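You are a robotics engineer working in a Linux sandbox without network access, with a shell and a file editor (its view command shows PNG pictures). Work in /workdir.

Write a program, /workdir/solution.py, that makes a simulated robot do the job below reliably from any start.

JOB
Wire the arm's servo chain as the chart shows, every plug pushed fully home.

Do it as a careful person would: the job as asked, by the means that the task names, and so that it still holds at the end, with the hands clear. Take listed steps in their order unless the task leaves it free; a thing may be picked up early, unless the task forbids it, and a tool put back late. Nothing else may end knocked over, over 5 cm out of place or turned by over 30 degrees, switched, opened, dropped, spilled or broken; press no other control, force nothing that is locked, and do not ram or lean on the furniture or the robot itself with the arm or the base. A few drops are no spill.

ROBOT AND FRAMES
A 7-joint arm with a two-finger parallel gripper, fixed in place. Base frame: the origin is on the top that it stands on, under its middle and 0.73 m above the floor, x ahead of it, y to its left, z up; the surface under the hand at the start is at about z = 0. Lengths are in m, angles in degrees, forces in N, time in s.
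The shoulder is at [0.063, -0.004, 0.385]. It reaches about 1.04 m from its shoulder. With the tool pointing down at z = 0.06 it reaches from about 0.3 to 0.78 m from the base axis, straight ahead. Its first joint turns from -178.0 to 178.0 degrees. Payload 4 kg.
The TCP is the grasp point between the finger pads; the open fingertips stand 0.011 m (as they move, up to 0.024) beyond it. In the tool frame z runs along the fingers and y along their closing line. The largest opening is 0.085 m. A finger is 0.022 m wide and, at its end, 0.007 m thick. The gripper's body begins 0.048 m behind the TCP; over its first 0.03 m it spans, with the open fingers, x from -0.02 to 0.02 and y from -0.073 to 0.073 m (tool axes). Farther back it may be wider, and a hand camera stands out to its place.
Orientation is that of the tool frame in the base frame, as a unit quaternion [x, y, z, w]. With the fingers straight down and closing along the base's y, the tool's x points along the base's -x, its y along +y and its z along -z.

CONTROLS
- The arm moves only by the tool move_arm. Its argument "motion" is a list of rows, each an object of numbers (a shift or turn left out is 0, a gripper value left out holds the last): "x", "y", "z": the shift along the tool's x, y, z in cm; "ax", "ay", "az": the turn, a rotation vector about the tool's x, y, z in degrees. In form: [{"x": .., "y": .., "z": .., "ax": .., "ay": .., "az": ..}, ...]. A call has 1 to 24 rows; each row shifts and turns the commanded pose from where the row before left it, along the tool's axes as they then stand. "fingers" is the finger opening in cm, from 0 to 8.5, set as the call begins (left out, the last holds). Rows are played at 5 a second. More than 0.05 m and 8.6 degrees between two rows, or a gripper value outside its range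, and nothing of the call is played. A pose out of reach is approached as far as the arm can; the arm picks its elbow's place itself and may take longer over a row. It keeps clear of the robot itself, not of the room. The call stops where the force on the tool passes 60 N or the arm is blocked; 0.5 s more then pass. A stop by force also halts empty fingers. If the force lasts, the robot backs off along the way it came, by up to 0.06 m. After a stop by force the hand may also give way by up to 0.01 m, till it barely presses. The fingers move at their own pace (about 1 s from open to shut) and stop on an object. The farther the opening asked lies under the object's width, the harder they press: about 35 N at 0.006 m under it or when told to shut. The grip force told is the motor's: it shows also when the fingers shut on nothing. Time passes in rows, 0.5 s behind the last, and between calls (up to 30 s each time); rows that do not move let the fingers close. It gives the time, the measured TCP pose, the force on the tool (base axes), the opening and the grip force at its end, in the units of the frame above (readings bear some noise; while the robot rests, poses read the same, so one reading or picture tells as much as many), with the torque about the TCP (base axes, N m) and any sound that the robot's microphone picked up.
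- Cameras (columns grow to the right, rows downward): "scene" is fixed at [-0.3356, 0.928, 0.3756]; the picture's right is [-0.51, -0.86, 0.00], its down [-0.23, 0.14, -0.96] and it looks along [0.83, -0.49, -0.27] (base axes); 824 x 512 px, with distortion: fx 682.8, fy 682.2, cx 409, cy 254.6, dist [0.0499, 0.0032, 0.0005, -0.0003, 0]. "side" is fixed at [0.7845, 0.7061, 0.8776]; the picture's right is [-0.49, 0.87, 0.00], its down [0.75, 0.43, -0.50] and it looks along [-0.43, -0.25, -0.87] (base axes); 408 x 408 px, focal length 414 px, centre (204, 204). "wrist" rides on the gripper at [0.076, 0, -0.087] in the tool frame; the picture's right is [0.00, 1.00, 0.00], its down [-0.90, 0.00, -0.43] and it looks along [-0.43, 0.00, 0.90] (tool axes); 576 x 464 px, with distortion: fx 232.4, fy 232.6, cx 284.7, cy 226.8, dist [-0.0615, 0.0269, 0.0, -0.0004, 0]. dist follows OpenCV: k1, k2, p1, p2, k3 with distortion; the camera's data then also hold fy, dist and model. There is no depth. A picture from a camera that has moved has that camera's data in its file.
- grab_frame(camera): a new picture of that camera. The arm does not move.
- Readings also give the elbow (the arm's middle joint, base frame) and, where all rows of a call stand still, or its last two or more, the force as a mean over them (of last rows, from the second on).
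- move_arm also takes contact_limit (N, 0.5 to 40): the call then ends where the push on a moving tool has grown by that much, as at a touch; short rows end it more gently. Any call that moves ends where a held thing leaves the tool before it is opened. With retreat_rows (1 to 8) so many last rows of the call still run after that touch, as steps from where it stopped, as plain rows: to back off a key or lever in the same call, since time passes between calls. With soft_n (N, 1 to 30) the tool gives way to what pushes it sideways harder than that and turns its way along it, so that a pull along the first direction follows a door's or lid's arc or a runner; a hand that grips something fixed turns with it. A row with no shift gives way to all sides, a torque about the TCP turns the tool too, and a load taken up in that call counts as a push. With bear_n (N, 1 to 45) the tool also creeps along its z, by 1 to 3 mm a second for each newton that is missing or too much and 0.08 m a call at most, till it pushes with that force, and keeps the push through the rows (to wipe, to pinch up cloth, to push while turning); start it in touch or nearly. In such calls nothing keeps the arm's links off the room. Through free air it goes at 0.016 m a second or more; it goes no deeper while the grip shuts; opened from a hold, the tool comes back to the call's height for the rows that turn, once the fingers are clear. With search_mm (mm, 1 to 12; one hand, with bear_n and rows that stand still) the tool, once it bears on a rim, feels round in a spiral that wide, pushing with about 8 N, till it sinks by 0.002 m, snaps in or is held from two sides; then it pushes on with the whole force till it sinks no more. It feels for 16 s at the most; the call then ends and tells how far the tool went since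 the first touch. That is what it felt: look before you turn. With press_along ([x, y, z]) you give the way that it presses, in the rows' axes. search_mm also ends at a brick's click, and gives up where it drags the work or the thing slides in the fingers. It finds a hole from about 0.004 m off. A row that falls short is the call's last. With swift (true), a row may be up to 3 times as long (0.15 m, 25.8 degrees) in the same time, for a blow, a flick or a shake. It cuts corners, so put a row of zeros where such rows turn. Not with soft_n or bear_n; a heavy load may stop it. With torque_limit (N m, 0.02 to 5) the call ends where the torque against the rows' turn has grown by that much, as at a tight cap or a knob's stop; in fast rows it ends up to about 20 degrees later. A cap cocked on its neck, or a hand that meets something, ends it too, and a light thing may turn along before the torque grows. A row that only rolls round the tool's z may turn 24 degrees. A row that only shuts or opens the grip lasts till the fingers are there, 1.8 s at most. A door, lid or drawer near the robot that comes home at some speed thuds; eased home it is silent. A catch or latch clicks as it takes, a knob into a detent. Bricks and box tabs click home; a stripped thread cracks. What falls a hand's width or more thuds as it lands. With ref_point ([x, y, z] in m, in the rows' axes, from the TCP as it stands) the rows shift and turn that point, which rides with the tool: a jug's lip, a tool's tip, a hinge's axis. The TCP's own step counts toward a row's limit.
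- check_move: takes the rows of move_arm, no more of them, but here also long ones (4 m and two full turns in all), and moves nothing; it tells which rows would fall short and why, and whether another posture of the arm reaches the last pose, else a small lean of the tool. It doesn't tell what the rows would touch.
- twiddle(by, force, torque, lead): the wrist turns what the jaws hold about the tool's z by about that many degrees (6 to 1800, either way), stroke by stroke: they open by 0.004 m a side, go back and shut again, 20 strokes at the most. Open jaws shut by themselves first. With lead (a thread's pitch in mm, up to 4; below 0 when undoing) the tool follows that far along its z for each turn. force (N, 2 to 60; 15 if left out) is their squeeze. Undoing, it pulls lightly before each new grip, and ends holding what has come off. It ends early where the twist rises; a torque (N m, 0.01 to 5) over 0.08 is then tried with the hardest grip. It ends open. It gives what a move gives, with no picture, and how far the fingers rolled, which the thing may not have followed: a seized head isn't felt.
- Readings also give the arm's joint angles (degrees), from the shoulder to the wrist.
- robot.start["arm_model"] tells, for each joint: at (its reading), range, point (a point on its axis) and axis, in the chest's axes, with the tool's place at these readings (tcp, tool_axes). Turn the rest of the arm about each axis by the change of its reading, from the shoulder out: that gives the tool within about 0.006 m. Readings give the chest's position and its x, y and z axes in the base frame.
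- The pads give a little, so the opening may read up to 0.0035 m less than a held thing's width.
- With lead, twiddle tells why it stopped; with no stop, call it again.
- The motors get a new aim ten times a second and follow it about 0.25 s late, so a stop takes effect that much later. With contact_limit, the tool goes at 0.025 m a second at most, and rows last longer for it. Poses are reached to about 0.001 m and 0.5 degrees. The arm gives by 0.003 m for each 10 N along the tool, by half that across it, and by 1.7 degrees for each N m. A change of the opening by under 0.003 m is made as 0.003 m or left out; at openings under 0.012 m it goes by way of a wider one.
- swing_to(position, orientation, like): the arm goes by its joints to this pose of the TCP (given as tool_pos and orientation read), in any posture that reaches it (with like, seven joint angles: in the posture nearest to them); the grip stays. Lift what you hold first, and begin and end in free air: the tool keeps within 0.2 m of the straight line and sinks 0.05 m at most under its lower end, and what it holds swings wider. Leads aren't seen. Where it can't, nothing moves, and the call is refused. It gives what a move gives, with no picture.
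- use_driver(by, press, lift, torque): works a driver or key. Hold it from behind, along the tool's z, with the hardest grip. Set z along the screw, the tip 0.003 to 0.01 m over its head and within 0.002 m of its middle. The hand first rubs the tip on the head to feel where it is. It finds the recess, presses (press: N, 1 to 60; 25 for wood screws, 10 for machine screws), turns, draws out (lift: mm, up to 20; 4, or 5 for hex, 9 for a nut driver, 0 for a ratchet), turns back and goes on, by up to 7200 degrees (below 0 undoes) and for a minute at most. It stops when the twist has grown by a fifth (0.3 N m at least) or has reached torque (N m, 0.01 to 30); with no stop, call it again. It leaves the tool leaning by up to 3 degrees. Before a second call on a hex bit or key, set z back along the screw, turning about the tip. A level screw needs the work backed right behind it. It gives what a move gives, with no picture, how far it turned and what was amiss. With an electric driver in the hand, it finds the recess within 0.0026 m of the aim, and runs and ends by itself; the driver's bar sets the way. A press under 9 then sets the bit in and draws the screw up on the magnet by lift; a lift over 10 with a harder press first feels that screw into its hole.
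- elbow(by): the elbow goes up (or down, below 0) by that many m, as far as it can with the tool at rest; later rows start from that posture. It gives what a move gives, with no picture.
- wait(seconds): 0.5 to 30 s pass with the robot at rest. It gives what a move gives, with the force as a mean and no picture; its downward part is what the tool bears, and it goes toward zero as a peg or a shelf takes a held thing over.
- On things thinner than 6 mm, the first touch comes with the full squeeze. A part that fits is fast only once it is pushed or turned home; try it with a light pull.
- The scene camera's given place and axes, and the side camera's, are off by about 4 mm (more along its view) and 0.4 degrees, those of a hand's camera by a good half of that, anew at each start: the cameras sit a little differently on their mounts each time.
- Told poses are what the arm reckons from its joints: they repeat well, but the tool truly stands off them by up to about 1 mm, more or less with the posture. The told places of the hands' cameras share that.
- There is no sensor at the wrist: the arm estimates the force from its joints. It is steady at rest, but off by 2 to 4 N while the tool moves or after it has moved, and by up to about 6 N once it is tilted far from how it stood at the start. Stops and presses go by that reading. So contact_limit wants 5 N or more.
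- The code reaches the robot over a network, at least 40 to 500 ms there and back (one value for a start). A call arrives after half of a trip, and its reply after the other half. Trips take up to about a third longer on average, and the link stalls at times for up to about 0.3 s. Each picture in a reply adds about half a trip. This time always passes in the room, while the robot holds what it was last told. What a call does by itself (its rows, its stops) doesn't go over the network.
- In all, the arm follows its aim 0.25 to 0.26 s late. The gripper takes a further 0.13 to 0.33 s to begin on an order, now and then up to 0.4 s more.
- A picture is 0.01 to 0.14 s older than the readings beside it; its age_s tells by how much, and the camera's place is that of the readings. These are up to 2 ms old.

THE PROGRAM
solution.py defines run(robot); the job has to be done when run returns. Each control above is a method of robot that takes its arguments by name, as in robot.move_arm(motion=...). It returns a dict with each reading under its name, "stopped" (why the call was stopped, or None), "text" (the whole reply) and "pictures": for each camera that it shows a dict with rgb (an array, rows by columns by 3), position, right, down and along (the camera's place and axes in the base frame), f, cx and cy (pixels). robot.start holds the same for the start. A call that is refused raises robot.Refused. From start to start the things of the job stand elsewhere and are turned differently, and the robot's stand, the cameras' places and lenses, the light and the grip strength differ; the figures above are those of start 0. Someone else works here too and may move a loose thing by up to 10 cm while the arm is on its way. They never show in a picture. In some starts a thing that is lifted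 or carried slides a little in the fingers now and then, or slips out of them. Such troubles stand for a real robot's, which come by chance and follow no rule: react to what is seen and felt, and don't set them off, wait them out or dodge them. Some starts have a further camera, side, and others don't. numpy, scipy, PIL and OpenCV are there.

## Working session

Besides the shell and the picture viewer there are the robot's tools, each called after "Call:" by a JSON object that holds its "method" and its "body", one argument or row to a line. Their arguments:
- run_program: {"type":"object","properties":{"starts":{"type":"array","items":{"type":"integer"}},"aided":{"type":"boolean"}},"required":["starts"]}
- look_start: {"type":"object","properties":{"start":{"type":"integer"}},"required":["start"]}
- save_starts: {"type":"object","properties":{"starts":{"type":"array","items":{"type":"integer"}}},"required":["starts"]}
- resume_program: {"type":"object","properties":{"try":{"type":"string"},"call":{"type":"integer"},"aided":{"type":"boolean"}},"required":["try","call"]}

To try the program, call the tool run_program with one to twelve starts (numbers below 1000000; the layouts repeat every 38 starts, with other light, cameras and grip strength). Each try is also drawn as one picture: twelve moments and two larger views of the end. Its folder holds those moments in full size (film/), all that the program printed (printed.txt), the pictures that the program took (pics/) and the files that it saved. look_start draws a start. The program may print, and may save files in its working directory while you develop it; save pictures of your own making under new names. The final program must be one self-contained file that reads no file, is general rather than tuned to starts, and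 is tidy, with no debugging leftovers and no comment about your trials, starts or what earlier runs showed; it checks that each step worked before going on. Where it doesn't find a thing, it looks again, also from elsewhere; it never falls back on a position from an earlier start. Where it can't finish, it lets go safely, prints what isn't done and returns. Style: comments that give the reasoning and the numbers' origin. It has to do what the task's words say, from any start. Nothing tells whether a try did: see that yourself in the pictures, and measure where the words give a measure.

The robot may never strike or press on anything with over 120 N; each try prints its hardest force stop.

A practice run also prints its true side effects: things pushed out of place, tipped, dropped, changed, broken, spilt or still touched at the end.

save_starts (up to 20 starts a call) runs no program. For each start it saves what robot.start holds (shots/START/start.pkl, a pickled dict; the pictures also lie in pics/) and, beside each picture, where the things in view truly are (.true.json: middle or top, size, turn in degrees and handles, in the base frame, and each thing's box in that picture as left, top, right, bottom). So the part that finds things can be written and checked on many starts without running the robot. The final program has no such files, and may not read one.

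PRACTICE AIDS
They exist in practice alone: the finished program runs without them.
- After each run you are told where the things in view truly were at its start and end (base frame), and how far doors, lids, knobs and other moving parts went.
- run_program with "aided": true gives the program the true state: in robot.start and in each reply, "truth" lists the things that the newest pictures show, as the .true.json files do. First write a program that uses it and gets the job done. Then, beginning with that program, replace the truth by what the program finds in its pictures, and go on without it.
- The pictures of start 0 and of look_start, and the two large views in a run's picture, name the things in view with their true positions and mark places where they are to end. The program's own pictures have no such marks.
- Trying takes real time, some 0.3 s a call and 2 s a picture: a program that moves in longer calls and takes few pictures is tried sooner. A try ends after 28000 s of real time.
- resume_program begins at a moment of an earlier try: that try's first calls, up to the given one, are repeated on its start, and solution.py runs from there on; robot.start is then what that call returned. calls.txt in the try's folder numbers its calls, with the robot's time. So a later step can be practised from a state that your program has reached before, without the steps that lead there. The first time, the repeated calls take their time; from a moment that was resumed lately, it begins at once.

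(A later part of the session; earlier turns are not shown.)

View /workdir/runs/043_start186/film.png

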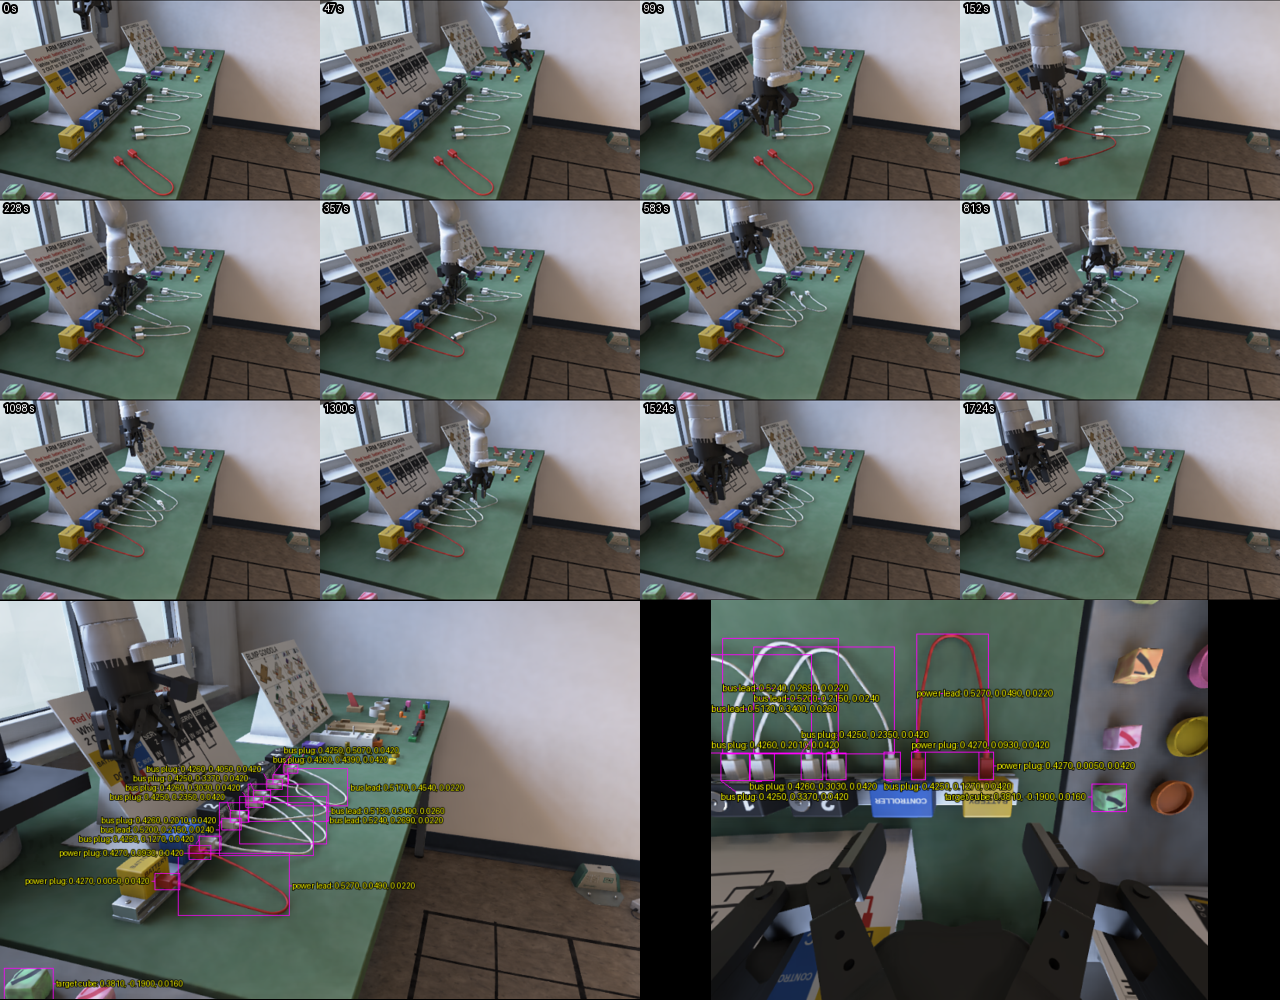

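```bash
cd /workdir; cp solution.py dev/final_v32.py; sed -n 1,80p dev/clean.py; head -40 runs/043_start186/calls.txt | cut -c1-200
```

```text
from lib import *
import re
from top import top
class Clean:
    """A run of the final build: surveys are rebuilt from calls.txt and the pictures."""
    def __init__(s,name):
        s.d=f'/workdir/runs/{name}'
        s.files=[f for f in sorted(glob.glob(s.d+'/pics/*_wrist.png'),key=lambda f:int(os.path.basename(f).split('_')[0])) if not os.path.basename(f).startswith('000')]
        L=[l.split() for l in open(s.d+'/calls.txt')]
        s.code=''.join({'move_arm':'m','grab_frame':'G','elbow':'e'}[l[3]] for l in L)
        s.call=[i+1 for i,c in enumerate(s.code) if c=='G']
        cache=s.d+'/frame.pkl'
        if not os.path.exists(cache):
            rough=find_rail([View(s.pic(0))],0.4)
            pickle.dump(measure_rail([s.pic(i) for i in range(1,6)],rough),open(cache,'wb'))
        s.frame,s.mount=pickle.load(open(cache,'rb'))
        high=[i for i in range(6,len(s.files)) if s.meta(i)['position'][2]>0.262]
        s.surveys=[];cur=[]
        for i in high:
            if cur and s.call[i]-s.call[cur[-1]]>3: s.surveys.append(cur);cur=[]
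            cur.append(i)
        s.surveys.append(cur)
        s.surveys=[dict(pics=(c[0],c[-1]+1),leads=[]) for c in s.surveys if len(c)>=5]
    def meta(s,i): return json.load(open(s.files[i][:-3]+'json'))
    def pic(s,i): return dict(s.meta(i),rgb=cv2.imread(s.files[i])[...,::-1].copy())
    def view(s,i): return View(s.pic(i),s.frame,s.mount)
    def views(s,k): return [s.view(i) for i in range(*s.surveys[k]['pics'])]
def part(r,k,y0=0.68,y1=0.34,px=0.0009,z=0.008):
    vs=r.views(k)[:5]
    xs=np.arange(0.30,-0.0,-px); ys=np.arange(y0,y1,-px)
    P=plane((0,0,z),(0,1,0),(1,0,0),ys,xs)
    best=np.full(P.shape[:2],9.); im=np.zeros(P.shape[:2]+(3,),np.float32)
    for v in vs:
        d=np.linalg.norm(P[...,:2]-(v.position[:2]+(0.06,0)),axis=-1)+9*(v.sample(v.clear,P)<0.99)
        m=d<best; im[m]=v.sample(v.rgb,P)[m]; best[m]=d[m]
    im=np.ascontiguousarray(np.clip(im[...,::-1],0,255).astype(np.uint8))
    cols=[(0,255,255),(255,0,0),(255,0,255),(0,140,255),(255,255,0),(0,255,0)]
    for (pl,cab,c),col in zip(r.surveys[k]['leads'],cols):
        for q in cab[::2]: cv2.circle(im,(int((y0-q[1])/px),int((0.30-q[0])/px)),1,col,-1)
    cv2.putText(im,'s%d'%k,(5,20),0,0.6,(0,255,255),2)
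    return im
def sheet(ims,n=4):
    ims=ims+[ims[0]*0]*(-len(ims)%n)
    cv2.imwrite('/workdir/m.png',np.vstack([np.hstack(ims[i:i+n]) for i in range(0,len(ims),n)]))
if __name__=='__main__':
    r=Clean(sys.argv[1]); print([(k,s['pics'],r.call[s['pics'][1]-1]) for k,s in enumerate(r.surveys)])
    sheet([part(r,int(k),float(sys.argv[2]),float(sys.argv[2])-0.34) for k in sys.argv[3:]])
1 1.4 s move_arm
2 7.3 s move_arm
3 8.3 s elbow
4 8.5 s grab_frame
5 10.9 s move_arm
6 11.1 s grab_frame
7 13.5 s move_arm
8 13.8 s grab_frame
9 15.4 s move_arm
10 15.6 s grab_frame
11 17.3 s move_arm
12 17.5 s grab_frame
13 19.9 s move_arm
14 20.2 s grab_frame
15 24.1 s move_arm
16 24.3 s grab_frame
17 26.3 s move_arm
18 26.5 s grab_frame
19 28.8 s move_arm
20 29.0 s grab_frame
21 31.0 s move_arm
22 31.2 s grab_frame
23 33.3 s move_arm
24 33.5 s grab_frame
25 46.8 s move_arm
26 48.8 s elbow
27 49.8 s elbow
28 51.4 s move_arm
29 55.5 s move_arm
30 57.0 s move_arm
31 58.5 s move_arm
32 60.1 s move_arm
33 66.5 s move_arm
34 69.3 s move_arm
35 69.5 s grab_frame
36 71.6 s move_arm
37 71.9 s grab_frame
38 74.1 s move_arm
39 74.3 s grab_frame
40 77.1 s move_arm
```

```bash
cd /workdir/dev; python clean.py 043_start186 0.68 0 1 6 7 8 9 10 11 12 13 14 15 16 17 18 19
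```

```text
[(0, (6, 11), 24), (1, (11, 16), 43), (2, (18, 23), 69), (3, (25, 30), 95), (4, (32, 37), 121), (5, (39, 44), 147), (6, (46, 51), 173), (7, (53, 58), 199), (8, (60, 65), 225), (9, (65, 70), 244), (10, (72, 77), 270), (11, (79, 84), 296), (12, (86, 91), 316), (13, (91, 96), 335), (14, (98, 103), 355), (15, (103, 108), 374), (16, (110, 115), 398), (17, (115, 125), 427), (18, (125, 130), 444), (19, (130, 135), 463), (20, (135, 140), 481), (21, (140, 145), 500), (22, (147, 152), 520), (23, (152, 157), 539), (24, (157, 162), 558), (25, (164, 169), 585), (26, (169, 174), 712)]
```

View /workdir/m.png

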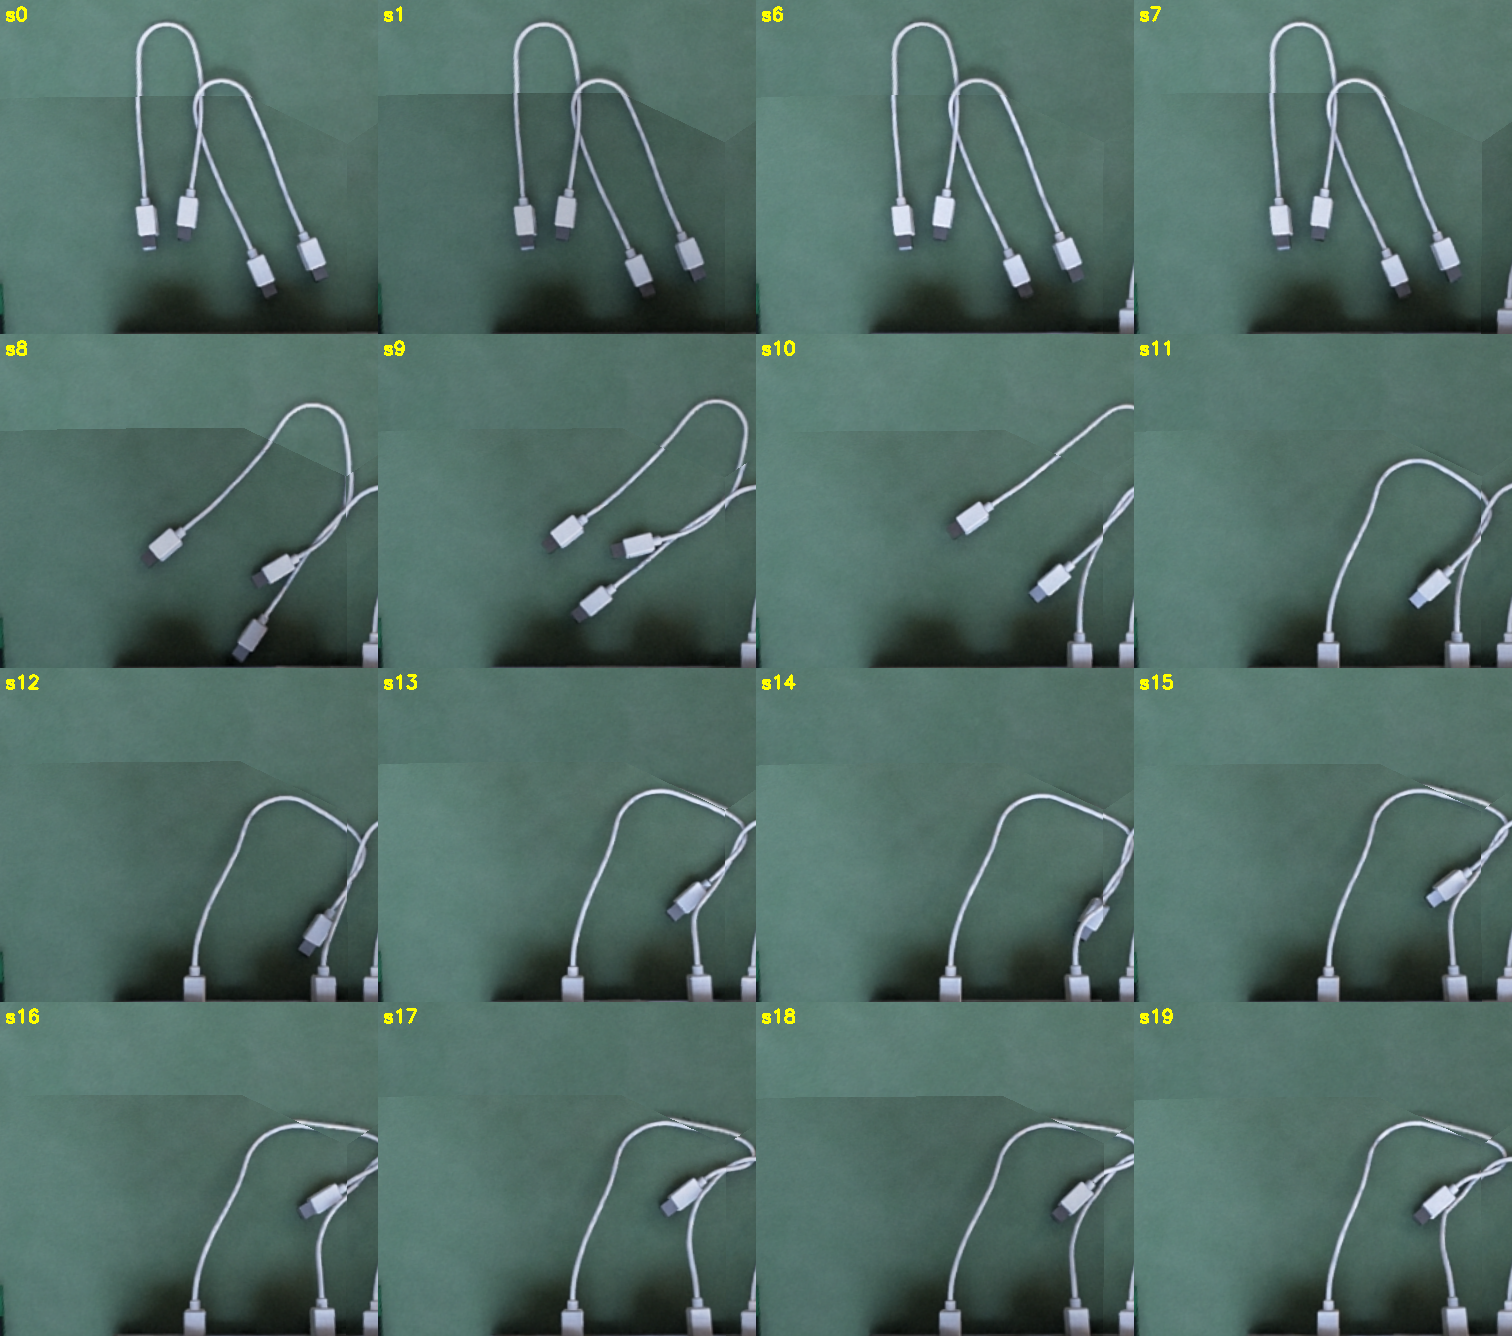

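```bash
cd /workdir/dev; python clean.py 043_start186 0.54 8 9 10 11 12 14 16 18 19 20 21 22 23 24 25 26
```

```text
[(0, (6, 11), 24), (1, (11, 16), 43), (2, (18, 23), 69), (3, (25, 30), 95), (4, (32, 37), 121), (5, (39, 44), 147), (6, (46, 51), 173), (7, (53, 58), 199), (8, (60, 65), 225), (9, (65, 70), 244), (10, (72, 77), 270), (11, (79, 84), 296), (12, (86, 91), 316), (13, (91, 96), 335), (14, (98, 103), 355), (15, (103, 108), 374), (16, (110, 115), 398), (17, (115, 125), 427), (18, (125, 130), 444), (19, (130, 135), 463), (20, (135, 140), 481), (21, (140, 145), 500), (22, (147, 152), 520), (23, (152, 157), 539), (24, (157, 162), 558), (25, (164, 169), 585), (26, (169, 174), 712)]
```

View /workdir/m.png

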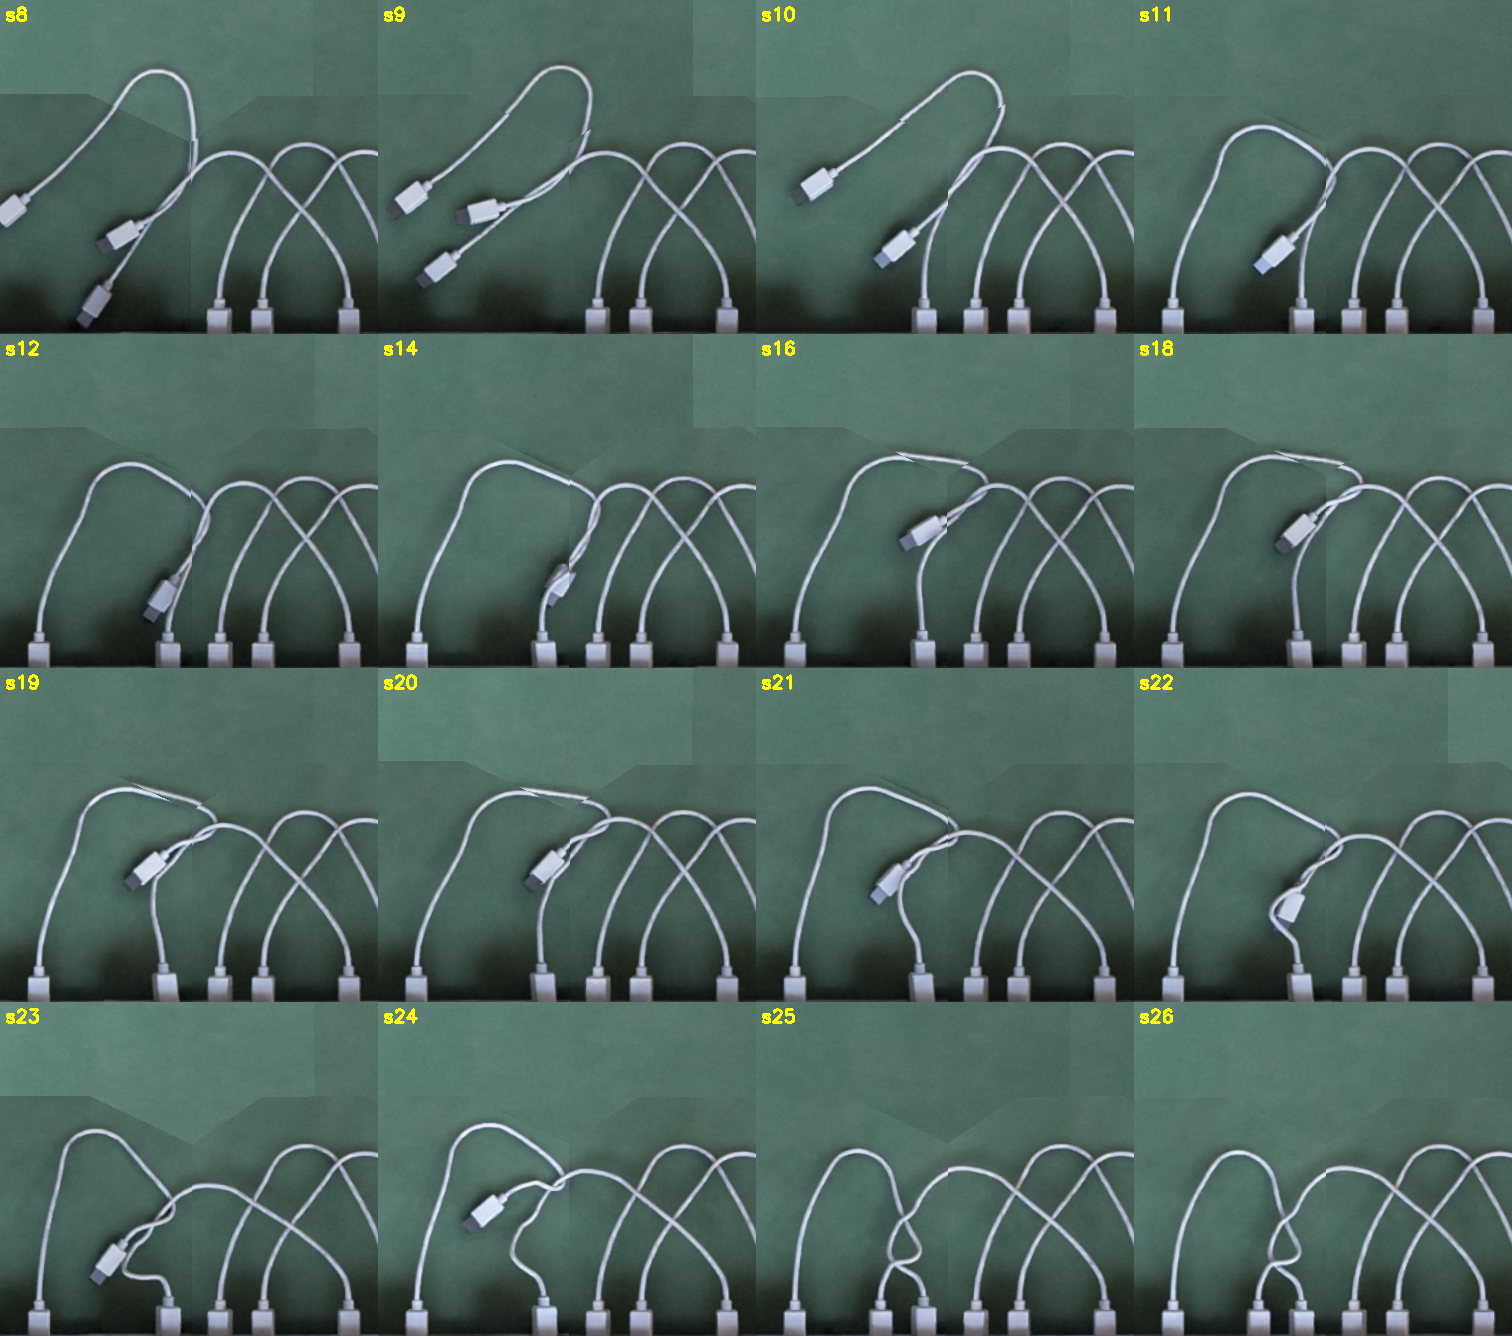

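```bash
cd /workdir; cat dev/hook.py; cat dev/mkres2.py; cat dev/b_last.py; cat tr.sh; ls runs | tail -40
```

```text
# ---- development hooks
import pickle as _pk, time as _tm, traceback as _tb
_run=run
def run(robot):
    L=dict(pics=[],ev=[]); F=open('trace.txt','w'); st={'truth':None,'clock':0}
    def say(*a):
        F.write('%6.1f '%st['clock']+' '.join(str(x) for x in a)+'\n'); F.flush()
    def f6(p): return '(%.1f %.1f %.1f|%.0f %.0f %.0f)'%(*(np.array(p[:3])*1e3),*np.degrees(p[3:6]))
    def picture(self):
        o=self.robot.grab_frame(camera='wrist'); p=o['pictures']['wrist']
        st['truth']=o.get('truth')
        if 'heard' in o['text']: say(' !pic',[l for l in o['text'].splitlines() if 'heard' in l])
        L['pics'].append(dict({k:v for k,v in p.items() if k!='rgb'},truth=o.get('truth'),frame=self.frame.copy(),mount=self.mount.copy(),tool=self.pose,opening=self.opening,clock=st['clock']))
        return p
    Arm.picture=picture
    om=Arm.move
    def move(self,*poses,**k):
        r=om(self,*poses,**k); st['clock']=self.reply['clock']
        if k.get('pressing') or not r or self.heard or np.linalg.norm(self.pose[:3]-self.goal[:3])>0.005:
            if not r or any('snap' not in h for h in self.heard): say(' !'+('stop%.0f'%np.linalg.norm(self.force) if not r else '')+','.join(h[7:] for h in self.heard))
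            say('   mv',f6(self.goal),'at',f6(self.pose),'F',np.round(self.force,1),'w %.1f'%(self.opening*1e3),self.reply['stopped'] or '',self.heard or '')
        return r
    Arm.move=move
    def wrapm(cls,name,fn):
        o=getattr(cls,name)
        def w(self,*a,**k):
            n0=len(L['pics']); t=_tm.process_time()
            if name=='push_home': st['verbose']=True
            try: r=o(self,*a,**k)
            except Retry as e:
                say(name,'RETRY',e,'pics',n0,len(L['pics'])); raise
            finally: st['verbose']=False
            fn(self,a,r,n0,_tm.process_time()-t); return r
        setattr(cls,name,w)
    def sv(self,a,r,n0,t):
        L['ev'].append(dict(kind='survey',pics=(n0,len(L['pics'])),seated={k:(p.plug.colour,p.plug.pose) for k,p in self.seats.items()},holds={k:p.hold for k,p in self.seats.items()},chart=self.chart,leads=[([(p.colour,p.pose,p.socket,p.fit) for p in l.plugs],l.cable,l.cost) for l in self.leads]))
        say('survey',len([e for e in L['ev'] if e['kind']=='survey'])-1,'pics',n0,len(L['pics']),'cpu %.0f'%t,'q3=%.0f'%self.arm.reply['joint angles'][2],'costs',[round(l.cost) for l in self.leads],[sorted(l.sockets) for l in self.leads if l.sockets],'gaps',' '.join('%d:%.1f'%(k,p.gap*1e3) for k,p in self.seats.items()))
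        if len(L['pics'])-n0>5: say(' re%d'%((len(L['pics'])-n0)//5-1)+('' if len(self.leads)==5 else 'L%d'%len(self.leads)))
    wrapm(Job,'survey',sv)
    def lc(self,a,r,n0,t):
        L['ev'].append(dict(kind='close',pics=(n0,len(L['pics'])),colour=r.colour,guess=a[0].pose,pose=r.pose)); say(' close',f6(r.pose),'pics',n0)
    wrapm(Job,'look_closely',lc)
    wrapm(Job,'next_move',lambda self,a,r,n0,t: say('next','%d<-(%.0f %.0f %.0f|%.0f)'%(r[2],*(r[1].pose[:3]*1e3),np.degrees(r[1].pose[3]))))
    wrapm(Job,'take',lambda self,a,r,n0,t: say(' take p%.0f r%.0f o%.0f c%.1f w%.1f'%(*np.degrees(a[0].pose[4:]),a[0].opening*1e3,a[0].cost,self.arm.opening*1e3)+(' e%.0f,%.0f,%.0f'%tuple(turn_z(-a[0].pose[3])@a[0].entry*1e3) if a[0].entry.any() else '')))
    wrapm(Job,'plug_in',lambda *a: None)
    wrapm(Job,'push_again',lambda self,a,*r: say(' AGAIN%d g%.1f'%(a[0].plug.socket,a[0].gap*1e3)))
    wrapm(Job,'pull_out',lambda self,a,*r: say(' PULLED%d'%a[0].plug.socket))
    wrapm(Job,'shift',lambda self,a,r,n0,t: say(' shifted to',f6(self.arm.goal)))
    wrapm(Job,'lay_aside',lambda self,a,r,n0,t: say(' SWUNG' if len(a)<3 else ' UNHOOKED',f6(a[0].pose),f6(a[1])))
    def inhand(arm,tag):
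        arm.picture(); t=st['truth']
        if not t: return
        best=None
        for th in (t if isinstance(t,list) else t['things']):
            if th['name'] in('bus plug','power plug'):
                c=seen_from(arm.frame,np.array([th['centre']]))[0]
                d=(c-arm.pose[:3])@tool_axes(arm.pose)
                if best is None or np.linalg.norm(d-(0,0,.02))<np.linalg.norm(best[0]-(0,0,.02)): best=d,np.degrees(wrap(np.radians(th['yaw']-90)-arm.frame[2]-arm.pose[3])),th['tilt']
        if best: say(' %s#%d'%(tag,len(L['pics'])-1),'[%.0f %.0f %.0f y%.0f t%.0f]'%(*(best[0]*1e3),best[1],best[2]))
    ot=Job.take
    def tk(self,*a,**k):
        return ot(self,*a,**k)
    Job.take=tk
    op=Job.push_home
    def ph(self,*a,**k):
        inhand(self.arm,'pre'); return op(self,*a,**k)
    Job.push_home=ph
    wrapm(Job,'press',lambda self,a,r,n0,t: say(' '+r[0]+('%.0f'%(r[1]*1e3) if r[0]!='home' else '')))
    wrapm(Job,'press_afresh',lambda self,a,r,n0,t: say(' afreshed'))
    def sq(self,a,r,n0,t):
        say(' SQ%.1f'%((r[2]-a[0][2])*1e3) if r is not a[0] else ' noSQ'); inhand(self.arm,'sq')
    wrapm(Job,"square_up",sq)
    wrapm(Job,'turn_over',lambda self,a,r,n0,t: say(' TURNED',f6(self.arm.goal)))
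    if globals().get('EXPERIMENT'): EXPERIMENT(locals())
    try: _run(robot)
    except Exception:
        say(_tb.format_exc()); print('CRASH')
    finally: _pk.dump(L,open('log.pkl','wb'))
# usage: mkres2.py CLEANRUN DEVRUN sockets body.py -> solution.py that restores these seats
from clean import *
import subprocess
c=Clean(sys.argv[1]); r=Run(sys.argv[2]); e=r.surveys[-1]
state=dict(frame=c.frame.tolist(),mount=c.mount.tolist(),chart=e['chart'],seats={int(k):(col,q.tolist(),e['holds'][k].tolist()) for k,(col,q) in e['seated'].items() if str(k) in sys.argv[3]})
subprocess.run(['sh','/workdir/mk.sh'])
body=open(sys.argv[4]).read() if len(sys.argv)>4 else 'def body(job,arm,say): job.work()\n'
open('/workdir/solution.py','a').write('\nSTATE=%r\n'%state+body+'''
def EXPERIMENT(env):
    global _run
    def _r(robot):
        arm=Arm(robot); arm.use_frame(STATE['frame']); arm.mount=np.array(STATE['mount']); arm.goal[3]=wrap(arm.goal[3])
        job=Job(arm,STATE['chart'])
        for k,(c,q,h) in STATE['seats'].items(): job.seats[k]=Seat(Plug(c,np.array(q),socket=k),np.array(h))
        body(job,arm,env['say']); print(job.faults())
    _run=_r
''')
def body(job,arm,say):
    job.disturbed=lambda: []
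    job.work()
# only the steps that were not plain
for r in "$@"; do echo "== $r"; grep -v -e survey -e '   mv' -e ' close' /workdir/runs/$r/trace.txt | cut -c8-100 | sed 's/take p-\?0 r-\?0 o32 c-\?0.0/take/; s/plug_in RETRY.*//; s/ pics.*//' | tr '\n' ';' | sed -E 's/ take( p-?[0-9]+ r-?[0-9]+ o26 c[01].[0-9])? w1[56].[0-9]; stuck-?[01]; AGAIN[0-9] g[0-9.]+;//g' | sed 's/next /\n/g' | sed 's/ y-\?[012] t\(8[89]\|9[0-4]\)\]/]/g' | grep -v -E '^[0-9]+<-[^;]*; take( p-?[0-9]+ r-?0 o[0-9]+ c0.[0-4])? w1[56].[0-9];( pre#[0-9]+ \[-?[0-9] -?[01] (19|2[0123])\];)? home;$' | grep -v -E '^[0-9]+<-[^;]*; take( p-?[0-9]+ r-?0 o[0-9]+ c0.[0-4])? w1[56].[0-9]; home;$' | sed -E 's/ take( p-?[0-9]+ r-?[0-9]+ o26 c[01].[0-9])? w1[56].[0-9]; stuck-?[0-3]; AGAIN[0-9] g[0-9.]+;//g' | cut -c1-330; done
033_start132
033_start133
033_start134
033_start135
033_start137
033_start138
033_start167
033_start191
034_start139
034_start140
034_start141
034_start142
034_start144
034_start146
034_start147
034_start148
034_start149
034_start154
034_start155
034_start156
035_start149
036_start149
037_start149
038_start149
039_start149
040_start154
041_start154
042_start154
043_start160
043_start164
043_start173
043_start176
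043_start181
043_start184
043_start186
043_start187
043_start188
043_start190
043_start192
043_start229
```

```bash
cd /workdir; cat src/d_plugs.py
```

```text
# ---------------------------------------------------------------------------- the plugs

def lead_evidence(view):
    """For each colour of lead, two layers: how much a pixel looks like it, and counts."""
    red, green, blue = np.moveaxis(np.log(cv2.GaussianBlur(view.rgb, (0, 0), 0.6) + 10), -1, 0)
    side = 2 * int(0.025 * view.focal[0] / view.position[2]) + 1
    square = np.ones((side, side), np.uint8)

    def above_ground(image):
        """What stands out from its surroundings and is under 50 mm wide."""
        smooth = cv2.GaussianBlur(image, (0, 0), 2.0)
        return image - cv2.morphologyEx(smooth, cv2.MORPH_OPEN, square)

    # Differences of logarithms depend neither on the light nor on a colour cast.
    # The red lead is 0.8 to 1.1 redder than the bench, a white one 0.3, a brown floor 0.45.
    redder = red - green - np.percentile(red - green, 15)
    is_red = ramp(redder, 0.45, 0.8) * ramp(above_ground(redder), 0.1, 0.25)
    near_red = cv2.dilate(is_red, np.ones((5, 5), np.uint8))
    # Paler and less green than the bench: 0.3 on a plug's top, 0.17 on its shaded side.
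    pale = ramp(above_ground((red + blue) / 2 - 0.8 * green), 0.07, 0.2)
    is_white = pale * (1 - near_red)
    # Where a lead of the other colour shows, it may hide this one. The blurred edge of a
    # red plug is pale too, but only a white cable across it is brighter in blue.
    over_red = np.maximum(is_white, pale * (1 - is_red) * ramp(above_ground(blue), 0.3, 0.5))
    return {"white": np.dstack([is_white, view.clear * (1 - near_red)]),
            "red": np.dstack([is_red, view.clear * (1 - over_red)])}


class Evidence:
    """What several views of the same still scene say about leads of one colour."""

    def __init__(self, views, colour):
        self.views, self.colour = views, colour
        self.layers = [lead_evidence(view)[colour] for view in views]

    def at(self, points):
        """Likeness and weight at points, a row for each view; the pale rail tells nothing."""
        values = []
        for view, layers in zip(self.views, self.layers):
            found = view.sample(layers, points)
            if self.colour == "white":
                eye = view.position
                foot = eye + (points - eye) * (eye[2] / (eye[2] - points[..., 2:]))
                past_ends = np.abs(foot[..., 1] - RAIL_MIDDLE) > RAIL_HALF
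                found[..., 1] *= (foot[..., 0] > RAIL_FRONT) | past_ends
            values.append(found)
        return np.moveaxis(np.array(values), -1, 0)

    def solid(self, points):
        """The likeness in the view that speaks most against a lead at each point."""
        likeness, weight = self.at(points)
        return (1 - (1 - likeness) * weight).min(axis=0)


@dataclass(eq=False)
class Plug:
    colour: str
    pose: np.ndarray  # of the body's middle, as a tool's pose; its x points to the cable
    fit: float = 1.0  # how clearly the pictures show it
    socket: int = None  # that it sits in

    @property
    def axes(self):
        return tool_axes(self.pose) @ FINGERS_DOWN

    def point(self, along):
        """The point on its axis that is so far from the middle towards the cable."""
        return self.pose[:3] + np.multiply.outer(along, self.axes[:, 0])


def outside_box(eyes, rays, middle, axes, half):
    """How far each ray passes outside a box (below 0: through it), by separating axes."""
    rays, offsets = rays @ axes, (eyes - middle) @ axes
    gaps = []
    for i, j in ((0, 1), (1, 2), (2, 0)):
        a, b = rays[:, i], rays[:, j]
        reach = half[i] * np.abs(b) + half[j] * np.abs(a)
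        gap = np.abs(offsets[:, i] * b - offsets[:, j] * a) - reach
        gaps.append(gap / (np.hypot(a, b) + 1e-9))
    return np.max(gaps, axis=0)


class Outline:
    """The rays of all views round one place, to compare a plug's outline with."""

    # A plug's body, sleeve and nose: each box's place along the axis, and its half size.
    BOXES = [(0.0, BODY_HALF), (0.017, (0.004, 0.0035, 0.0035)), (-0.0195, (0.0065, 0.006, 0.004))]
    GLARE = 0.0004  # by so much a bright thing looks wider on each side

    def __init__(self, evidence, middle, pixel):
        self.colour = evidence.colour
        square = grid(spread(0.032, pixel), spread(0.032, pixel), [0.0])
        points = middle + square[np.linalg.norm(square, axis=1) < 0.032]
        likeness, weight = evidence.at(points)
        view, point = np.nonzero(weight > 0.5)
        self.likeness = likeness[view, point]
        self.eyes = np.array([v.position for v in evidence.views])[view]
        self.rays = points[point] - self.eyes
        self.rays /= np.linalg.norm(self.rays, axis=1, keepdims=True)
        self.area = pixel ** 2

    def gaps(self, pose, rays=slice(None)):
        """How far the rays pass outside the body with its sleeve, and outside the nose."""
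        plug = Plug(self.colour, pose)
        eyes, ways, axes = self.eyes[rays], self.rays[rays], plug.axes
        body, sleeve, nose = (outside_box(eyes, ways, plug.point(along), axes, half)
                              for along, half in self.BOXES)
        return np.minimum(body, sleeve), nose

    def near(self, pose, reach=0.004):
        """The rays within reach of the outline. The metal nose is now bright, now dark."""
        gap, nose = self.gaps(pose)
        return gap, (gap < reach) & ((nose > 0.001) | (gap < 0) | (self.colour == "red"))

    def filled(self, pose):
        """How much the inside of the outline looks like a lead."""
        return self.likeness[self.gaps(pose)[0] < -0.001].mean()

    def contrast(self, pose):
        """How much more the inside of the outline looks like a lead than its surroundings."""
        gap, near = self.near(pose)
        inside, around = self.likeness[near & (gap < -0.001)], self.likeness[near & (gap > 0.0015)]
        if min(len(inside), len(around)) * self.area < 1.5e-4:  # half of what one view gives
            return 0.0
        return inside.mean() - 0.7 * around.mean()

    def fitted(self, pose, flat=False):
        """The pose near this one whose outline runs along the most edges.

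        Where another white thing touches the plug in a view, there is no edge, and that
        stretch pulls neither way. With `flat` the plug is taken to lie on the bench.
        """
        free = [0, 1, 3] if flat else list(range(6))
        unit = np.repeat([0.001, 0.07], 3)[free]  # each moves a corner by about 1 mm
        lying = np.array([0, 0, BODY_HALF[2], 0, 0, 0])

        def posed(scaled):
            whole = lying.copy()
            whole[free] = scaled * unit
            return whole

        scaled = pose[free] / unit
        for blur in (0.0018, 0.001):
            rays = np.nonzero(self.near(posed(scaled), 3.5 * blur)[1])[0]
            likeness = self.likeness[rays]

            def misfit(scaled, rays=rays, likeness=likeness, blur=blur):
                gap = (self.gaps(posed(scaled), rays)[0] - self.GLARE) / blur
                edges = (likeness - 0.5) @ (-gap * np.exp(-gap ** 2 / 2))
                holes = (1 - likeness) @ special.expit(-3 * gap - 3)
                # Height and tilt show only faintly, so they are drawn towards lying flat.
                unusual = (posed(scaled) - lying)[[2, 4, 5]] / (0.01, 0.12, 0.08)
                return (holes - edges) * self.area / 0.001 ** 2 + unusual @ unusual

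            scaled = optimize.minimize(misfit, scaled, method="L-BFGS-B",
                                       options={"maxiter": 12, "eps": 0.01, "ftol": 1e-4}).x
        pose = posed(scaled)
        return np.concatenate([pose[:3], wrap(pose[3:])])

    def plug_near(self, pose):
        """The plug near this pose. Nearly all lie flat, and so they are fitted best."""
        flat = self.fitted(pose, flat=True)
        if self.contrast(flat) < 0.92:  # what a well fitted plug in the open gives
            free = self.fitted(pose)
            again = self.fitted(free, flat=True)
            flat = max(flat, again, key=self.contrast)
            if self.contrast(free) > self.contrast(flat) + 0.05:
                return Plug(self.colour, free, self.contrast(free))
        return Plug(self.colour, flat, self.contrast(flat))


def plug_at(evidence, seed):
    """The plug with its middle near this point, or None."""
    outline = Outline(evidence, seed, 0.0015)
    yaws = np.radians(np.arange(0, 180, 15))
    best = max((np.array([*seed, yaw, 0, 0]) for yaw in yaws), key=outline.contrast)
    if outline.contrast(best) < 0.3:
        return None
    ways = [outline.plug_near(best + (0, 0, 0, turn, 0, 0)) for turn in (0, np.pi)]
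    # Cables side by side fit by less, or leave holes: a plug fills 0.85 or more of its outline.
    if not any(plug.fit > 0.55 and outline.filled(plug.pose) > 0.8 for plug in ways):
        return None
    # The end that a cable leaves from is the tail: 60 mm of it cost 1, of bare bench 40.
    costs = [Trace(evidence, plug, 0.06, beam=100).cost[-1].min() for plug in ways]
    plug = ways[np.argmin(np.array(costs) - 20 * np.array([plug.fit for plug in ways]))]
    return plug if min(costs) < 12 and plug.fit > 0.55 else None


def distinct(plugs):
    """Of plugs in the same place, the one in a socket or else the clearest."""
    kept = []
    for plug in sorted(plugs, key=lambda plug: (plug.socket is None, -plug.fit)):
        # Two bodies cannot be closer than their width; one in a socket may stand out a little.
        rooms = [0.014 if other.socket is None else 0.02 for other in kept]
        gaps = [np.linalg.norm(plug.pose[:3] - other.pose[:3]) for other in kept]
        if np.all(np.greater(gaps, rooms)):
            kept.append(plug)
    return kept


def standing_out(evidence, plug):
    """How far a plug stands out of its socket: as far as all views see its back corners.

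    Another plug behind it makes it look longer in some views, but never in all.
    """
    gaps = np.arange(0.0, NOSE[plug.colour], 0.00025)
    corners = plug.point(BODY_HALF[0]) + grid([0.0], [-0.0055, 0.0055], [-0.005, 0.005])
    solid = evidence.solid(corners + gaps[:, None, None] * (1, 0, 0)).min(axis=1)
    return gaps[np.argmax(np.append(solid[:-1] < 0.5, True))]


def find_plugs(evidence):
    """The plugs of the evidence's colour that lie in the open, as far as a survey sees."""
    heights = np.array([0.0075, 0.016, 0.025, 0.034, 0.043])  # from the bench to the sockets
    xs, ys = np.arange(0.015, 0.42, 0.002), np.arange(-0.13, 0.72, 0.002)
    points = grid(xs, ys, heights).reshape(len(xs), len(ys), len(heights), 3)
    seen = evidence.at(points)[1].sum(axis=0)
    # Only a plug's body is solid over 10 mm in all views that see the place.
    solid = ndimage.uniform_filter(evidence.solid(points) * (seen > 0.9), (5, 5, 1))
    # More views, a wider blob and a lower place make the likelier middle.
    rank = (solid + 0.3 * ndimage.uniform_filter(solid, (5, 5, 1)) - 2 * heights
            + 0.1 * np.minimum(seen, 2))
    peaks = (solid > 0.75) & (rank == ndimage.maximum_filter(rank, (7, 7, 3)))
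    plugs = []
    for seed in points[peaks][np.argsort(-rank[peaks])][:40]:
        if all(np.linalg.norm((seed - plug.pose[:3])[:2]) > 0.012 for plug in plugs):
            plugs += filter(None, [plug_at(evidence, seed)])
    # Two plugs that touch make one blob with one peak, and fit by under 0.8 each.
    # So what no clear plug accounts for on the bench is tried every 6 mm.
    for seed in points[::3, ::3, 0][solid[::3, ::3, 0] > 0.93][:60]:
        if all(np.linalg.norm(seed - plug.pose[:3]) > (0.014 if plug.fit > 0.8 else 0.004)
               for plug in plugs):
            plugs += filter(None, [plug_at(evidence, seed)])
    return plugs


# ---------------------------------------------------------------------------- the cables

TRACE_STEP = 0.005
UNPAIRED = 25.0  # the cost of a plug left without a mate; a cable costs 7 to 25


class Trace:
    """The likeliest ways that a cable takes from a plug, by a beam search in 3D."""

    # Turns to the side and up in one step; the tightest is a bend of 10 mm radius.
    TURNS = np.radians(grid([-28, -16, -7, 0, 7, 16, 28], [-16, -6, 0, 6, 16]))
    # A state is (x, y, z, yaw, slope); those that differ by less than this are of one kind.
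    KIND = (0.0025, 0.0025, 0.004, 0.25, 0.35)

    def __init__(self, evidence, plug, length=CABLE_LENGTH / 2 + 2 * TRACE_STEP, beam=500):
        state = np.array([[*plug.point(SLEEVE_END), plug.pose[3], -plug.pose[4]]])
        self.states, self.cost, self.parent = [state], [np.zeros(1)], [np.zeros(1, int)]
        bending = 0.25 * (self.TURNS ** 2).sum(axis=1) / np.radians(16) ** 2
        for _ in range(round(length / TRACE_STEP)):
            angles = (state[:, None, 3:] + self.TURNS).reshape(-1, 2)
            parent = np.repeat(np.arange(len(state)), len(self.TURNS))
            points = state[parent, :3] + TRACE_STEP * self.direction(angles)
            likeness, weight = evidence.at(points)
            # A place that no view sees costs as much as a faint stretch of cable.
            unlike = (-np.log(0.04 + 0.96 * likeness) * weight).sum(axis=0)
            unlike = (unlike + 0.15) / (weight.sum(axis=0) + 0.15)
            # A cable sags, but sinks below the bench only past its edge, 0.24 m out or more.
            x, _, z = points.T
            height = np.abs(z) + np.maximum(CABLE_RADIUS - z, 0) * np.where(x < 0.24, 400, 10)
            cost = self.cost[-1][parent] + np.tile(bending, len(state)) + unlike + height
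            state = np.column_stack([points, angles])
            # Keep the best of each kind, or near copies of one way crowd out the others.
            order = np.argsort(cost)[:12 * beam]
            kinds = np.round(state[order] / self.KIND) @ 1000.0 ** np.arange(-2, 3)
            keep = order[np.sort(np.unique(kinds, return_index=True)[1])[:beam]]
            state = state[keep]
            self.states.append(state)
            self.cost.append(cost[keep])
            self.parent.append(parent[keep])

    @staticmethod
    def direction(angles):
        return heading(angles[:, 0]) * np.cos(angles[:, 1:]) + UP * np.sin(angles[:, 1:])

    def path(self, step, index):
        """The points from the plug to one state of one step."""
        points = []
        for k in range(step, -1, -1):
            points.append(self.states[k][index, :3])
            index = self.parent[k][index]
        return np.array(points[::-1])

    def joined(self, other):
        """The cost and the points of the best cable that goes on to the other trace's plug.

        All cables are equally long. That tells them apart where they run side by side.
        """
        best = np.inf, None
        whole = round(CABLE_LENGTH / TRACE_STEP)
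        for steps in range(whole - 4, whole + 5):
            mine, theirs = steps // 2, steps - steps // 2
            # The two halves should meet to 2 mm and 0.3 rad.
            ends = [np.column_stack([s[:, :3] / 0.002, sign * self.direction(s[:, 3:]) / 0.3])
                    for s, sign in ((self.states[mine], 1), (other.states[theirs], -1))]
            cost = (distance.cdist(*ends, "sqeuclidean") + 0.5 * (steps - whole) ** 2
                    + self.cost[mine][:, None] + other.cost[theirs])
            i, j = np.unravel_index(np.argmin(cost), cost.shape)
            if cost[i, j] < best[0]:
                best = cost[i, j], np.vstack([self.path(mine, i), other.path(theirs, j)[-2::-1]])
        return best


@dataclass(eq=False)
class Lead:
    plugs: tuple
    cable: np.ndarray  # from the first plug's sleeve to the second's
    cost: float

    def cable_from(self, plug):
        return self.cable if plug is self.plugs[0] else self.cable[::-1]

    def mate(self, plug):
        return self.plugs[plug is self.plugs[0]]

    @property
    def sockets(self):
        return {plug.socket for plug in self.plugs} - {None}

    @property
    def middle(self):
        """The point half way between its plugs."""
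        return (self.plugs[0].pose[:3] + self.plugs[1].pose[:3]) / 2

    def crosses(self, other):
        return distance.cdist(self.cable[:, :2], other.cable[:, :2]).min() < TRACE_STEP

    def lies_like(self, other):
        ends = ([plug.pose[:3] for plug in lead.plugs] for lead in (self, other))
        return distance.cdist(*ends).min(axis=1).max() < 0.006


def first_crossing(a, b):
    """The steps along two lines of points at which they first cross, seen from above; or None."""
    def cuts(line, other):
        """Which pieces of the other line go from one side of which piece of this to its other."""
        piece, offset = np.diff(line, axis=0)[:, None], other - line[:-1, None]
        return np.diff(piece[..., 0] * offset[..., 1] > piece[..., 1] * offset[..., 0], axis=1)

    return min(np.argwhere(cuts(a, b) & cuts(b, a).T), key=sum, default=None)


def pair_up(evidence, plugs, known):
    """The leads that explain the plugs best, taken all together.

    Where two readings are about as good, a lead that was known to lie so keeps its ends.
    """
    traces = [Trace(evidence, plug) for plug in plugs]
    leads, costs = {}, {}
    for i, j in itertools.combinations(range(len(plugs)), 2):
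        cost, cable = traces[i].joined(traces[j])
        lead = leads[i, j] = Lead((plugs[i], plugs[j]), cable, cost)
        costs[i, j] = cost - 10 * any(lead.lies_like(other) for other in known)

    @functools.cache
    def best(rest):
        if not rest:
            return 0.0, []
        first, others = rest[0], rest[1:]
        cost, pairs = best(others)
        # What is in a socket is a plug for certain, and has a mate somewhere.
        choices = [(cost + UNPAIRED * (1 if plugs[first].socket is None else 2), pairs)]
        for other in others:
            cost, pairs = best(tuple(k for k in others if k != other))
            choices.append((cost + costs[first, other], pairs + [(first, other)]))
        return min(choices)

    return [leads[pair] for pair in best(tuple(range(len(plugs))))[1]]


def find_mate(evidence, plug):
    """The plug at the far end of this one's cable, or None. It may be half hidden."""
    trace = Trace(evidence, plug, CABLE_LENGTH + 2 * TRACE_STEP)
    poses = []
    for states, cost in zip(trace.states[-5:], trace.cost[-5:]):
        x, y, z, yaw, _ = states[np.argmin(cost)]
        sleeve = np.array([x, y, max(z, BODY_HALF[2]), yaw + np.pi, 0, 0])
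        poses.append(shifted(sleeve, SLEEVE_END * heading(yaw)))
    outline = Outline(evidence, poses[2][:3], 0.0015)
    mate = max((outline.plug_near(pose) for pose in poses), key=lambda mate: mate.fit)
    return mate if mate.fit > 0.45 and mate.pose[2] < MODULE_TOP else None


def find_leads(evidence, seated, known, count):
    """The plugs of the evidence's colour, and at most `count` leads that join them."""
    def single():
        return [plug for plug in plugs if not any(plug in lead.plugs for lead in leads)]

    plugs = distinct(seated + find_plugs(evidence))
    leads = pair_up(evidence, plugs, known)
    if len(leads) < count:
        plugs = distinct(plugs + list(filter(None, (find_mate(evidence, p) for p in single()))))
        leads = pair_up(evidence, plugs, known)
    leads = sorted(leads, key=lambda lead: (not lead.sockets, lead.cost))[:count]
    # Pale patches of the rail fit by up to 0.7, so a plug with no cable must be a clear one.
    rest = [plug for plug in single() if plug.fit > 0.75]
    if len(leads) == count - 1 and len(rest) == 2:
        # The last two belong together, even if their cable runs where it cannot be seen.
        cost, cable = Trace(evidence, rest[0]).joined(Trace(evidence, rest[1]))
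        leads, rest = leads + [Lead(tuple(rest), cable, min(cost, 2 * UNPAIRED))], []
    return [plug for lead in leads for plug in lead.plugs] + rest, leads
```

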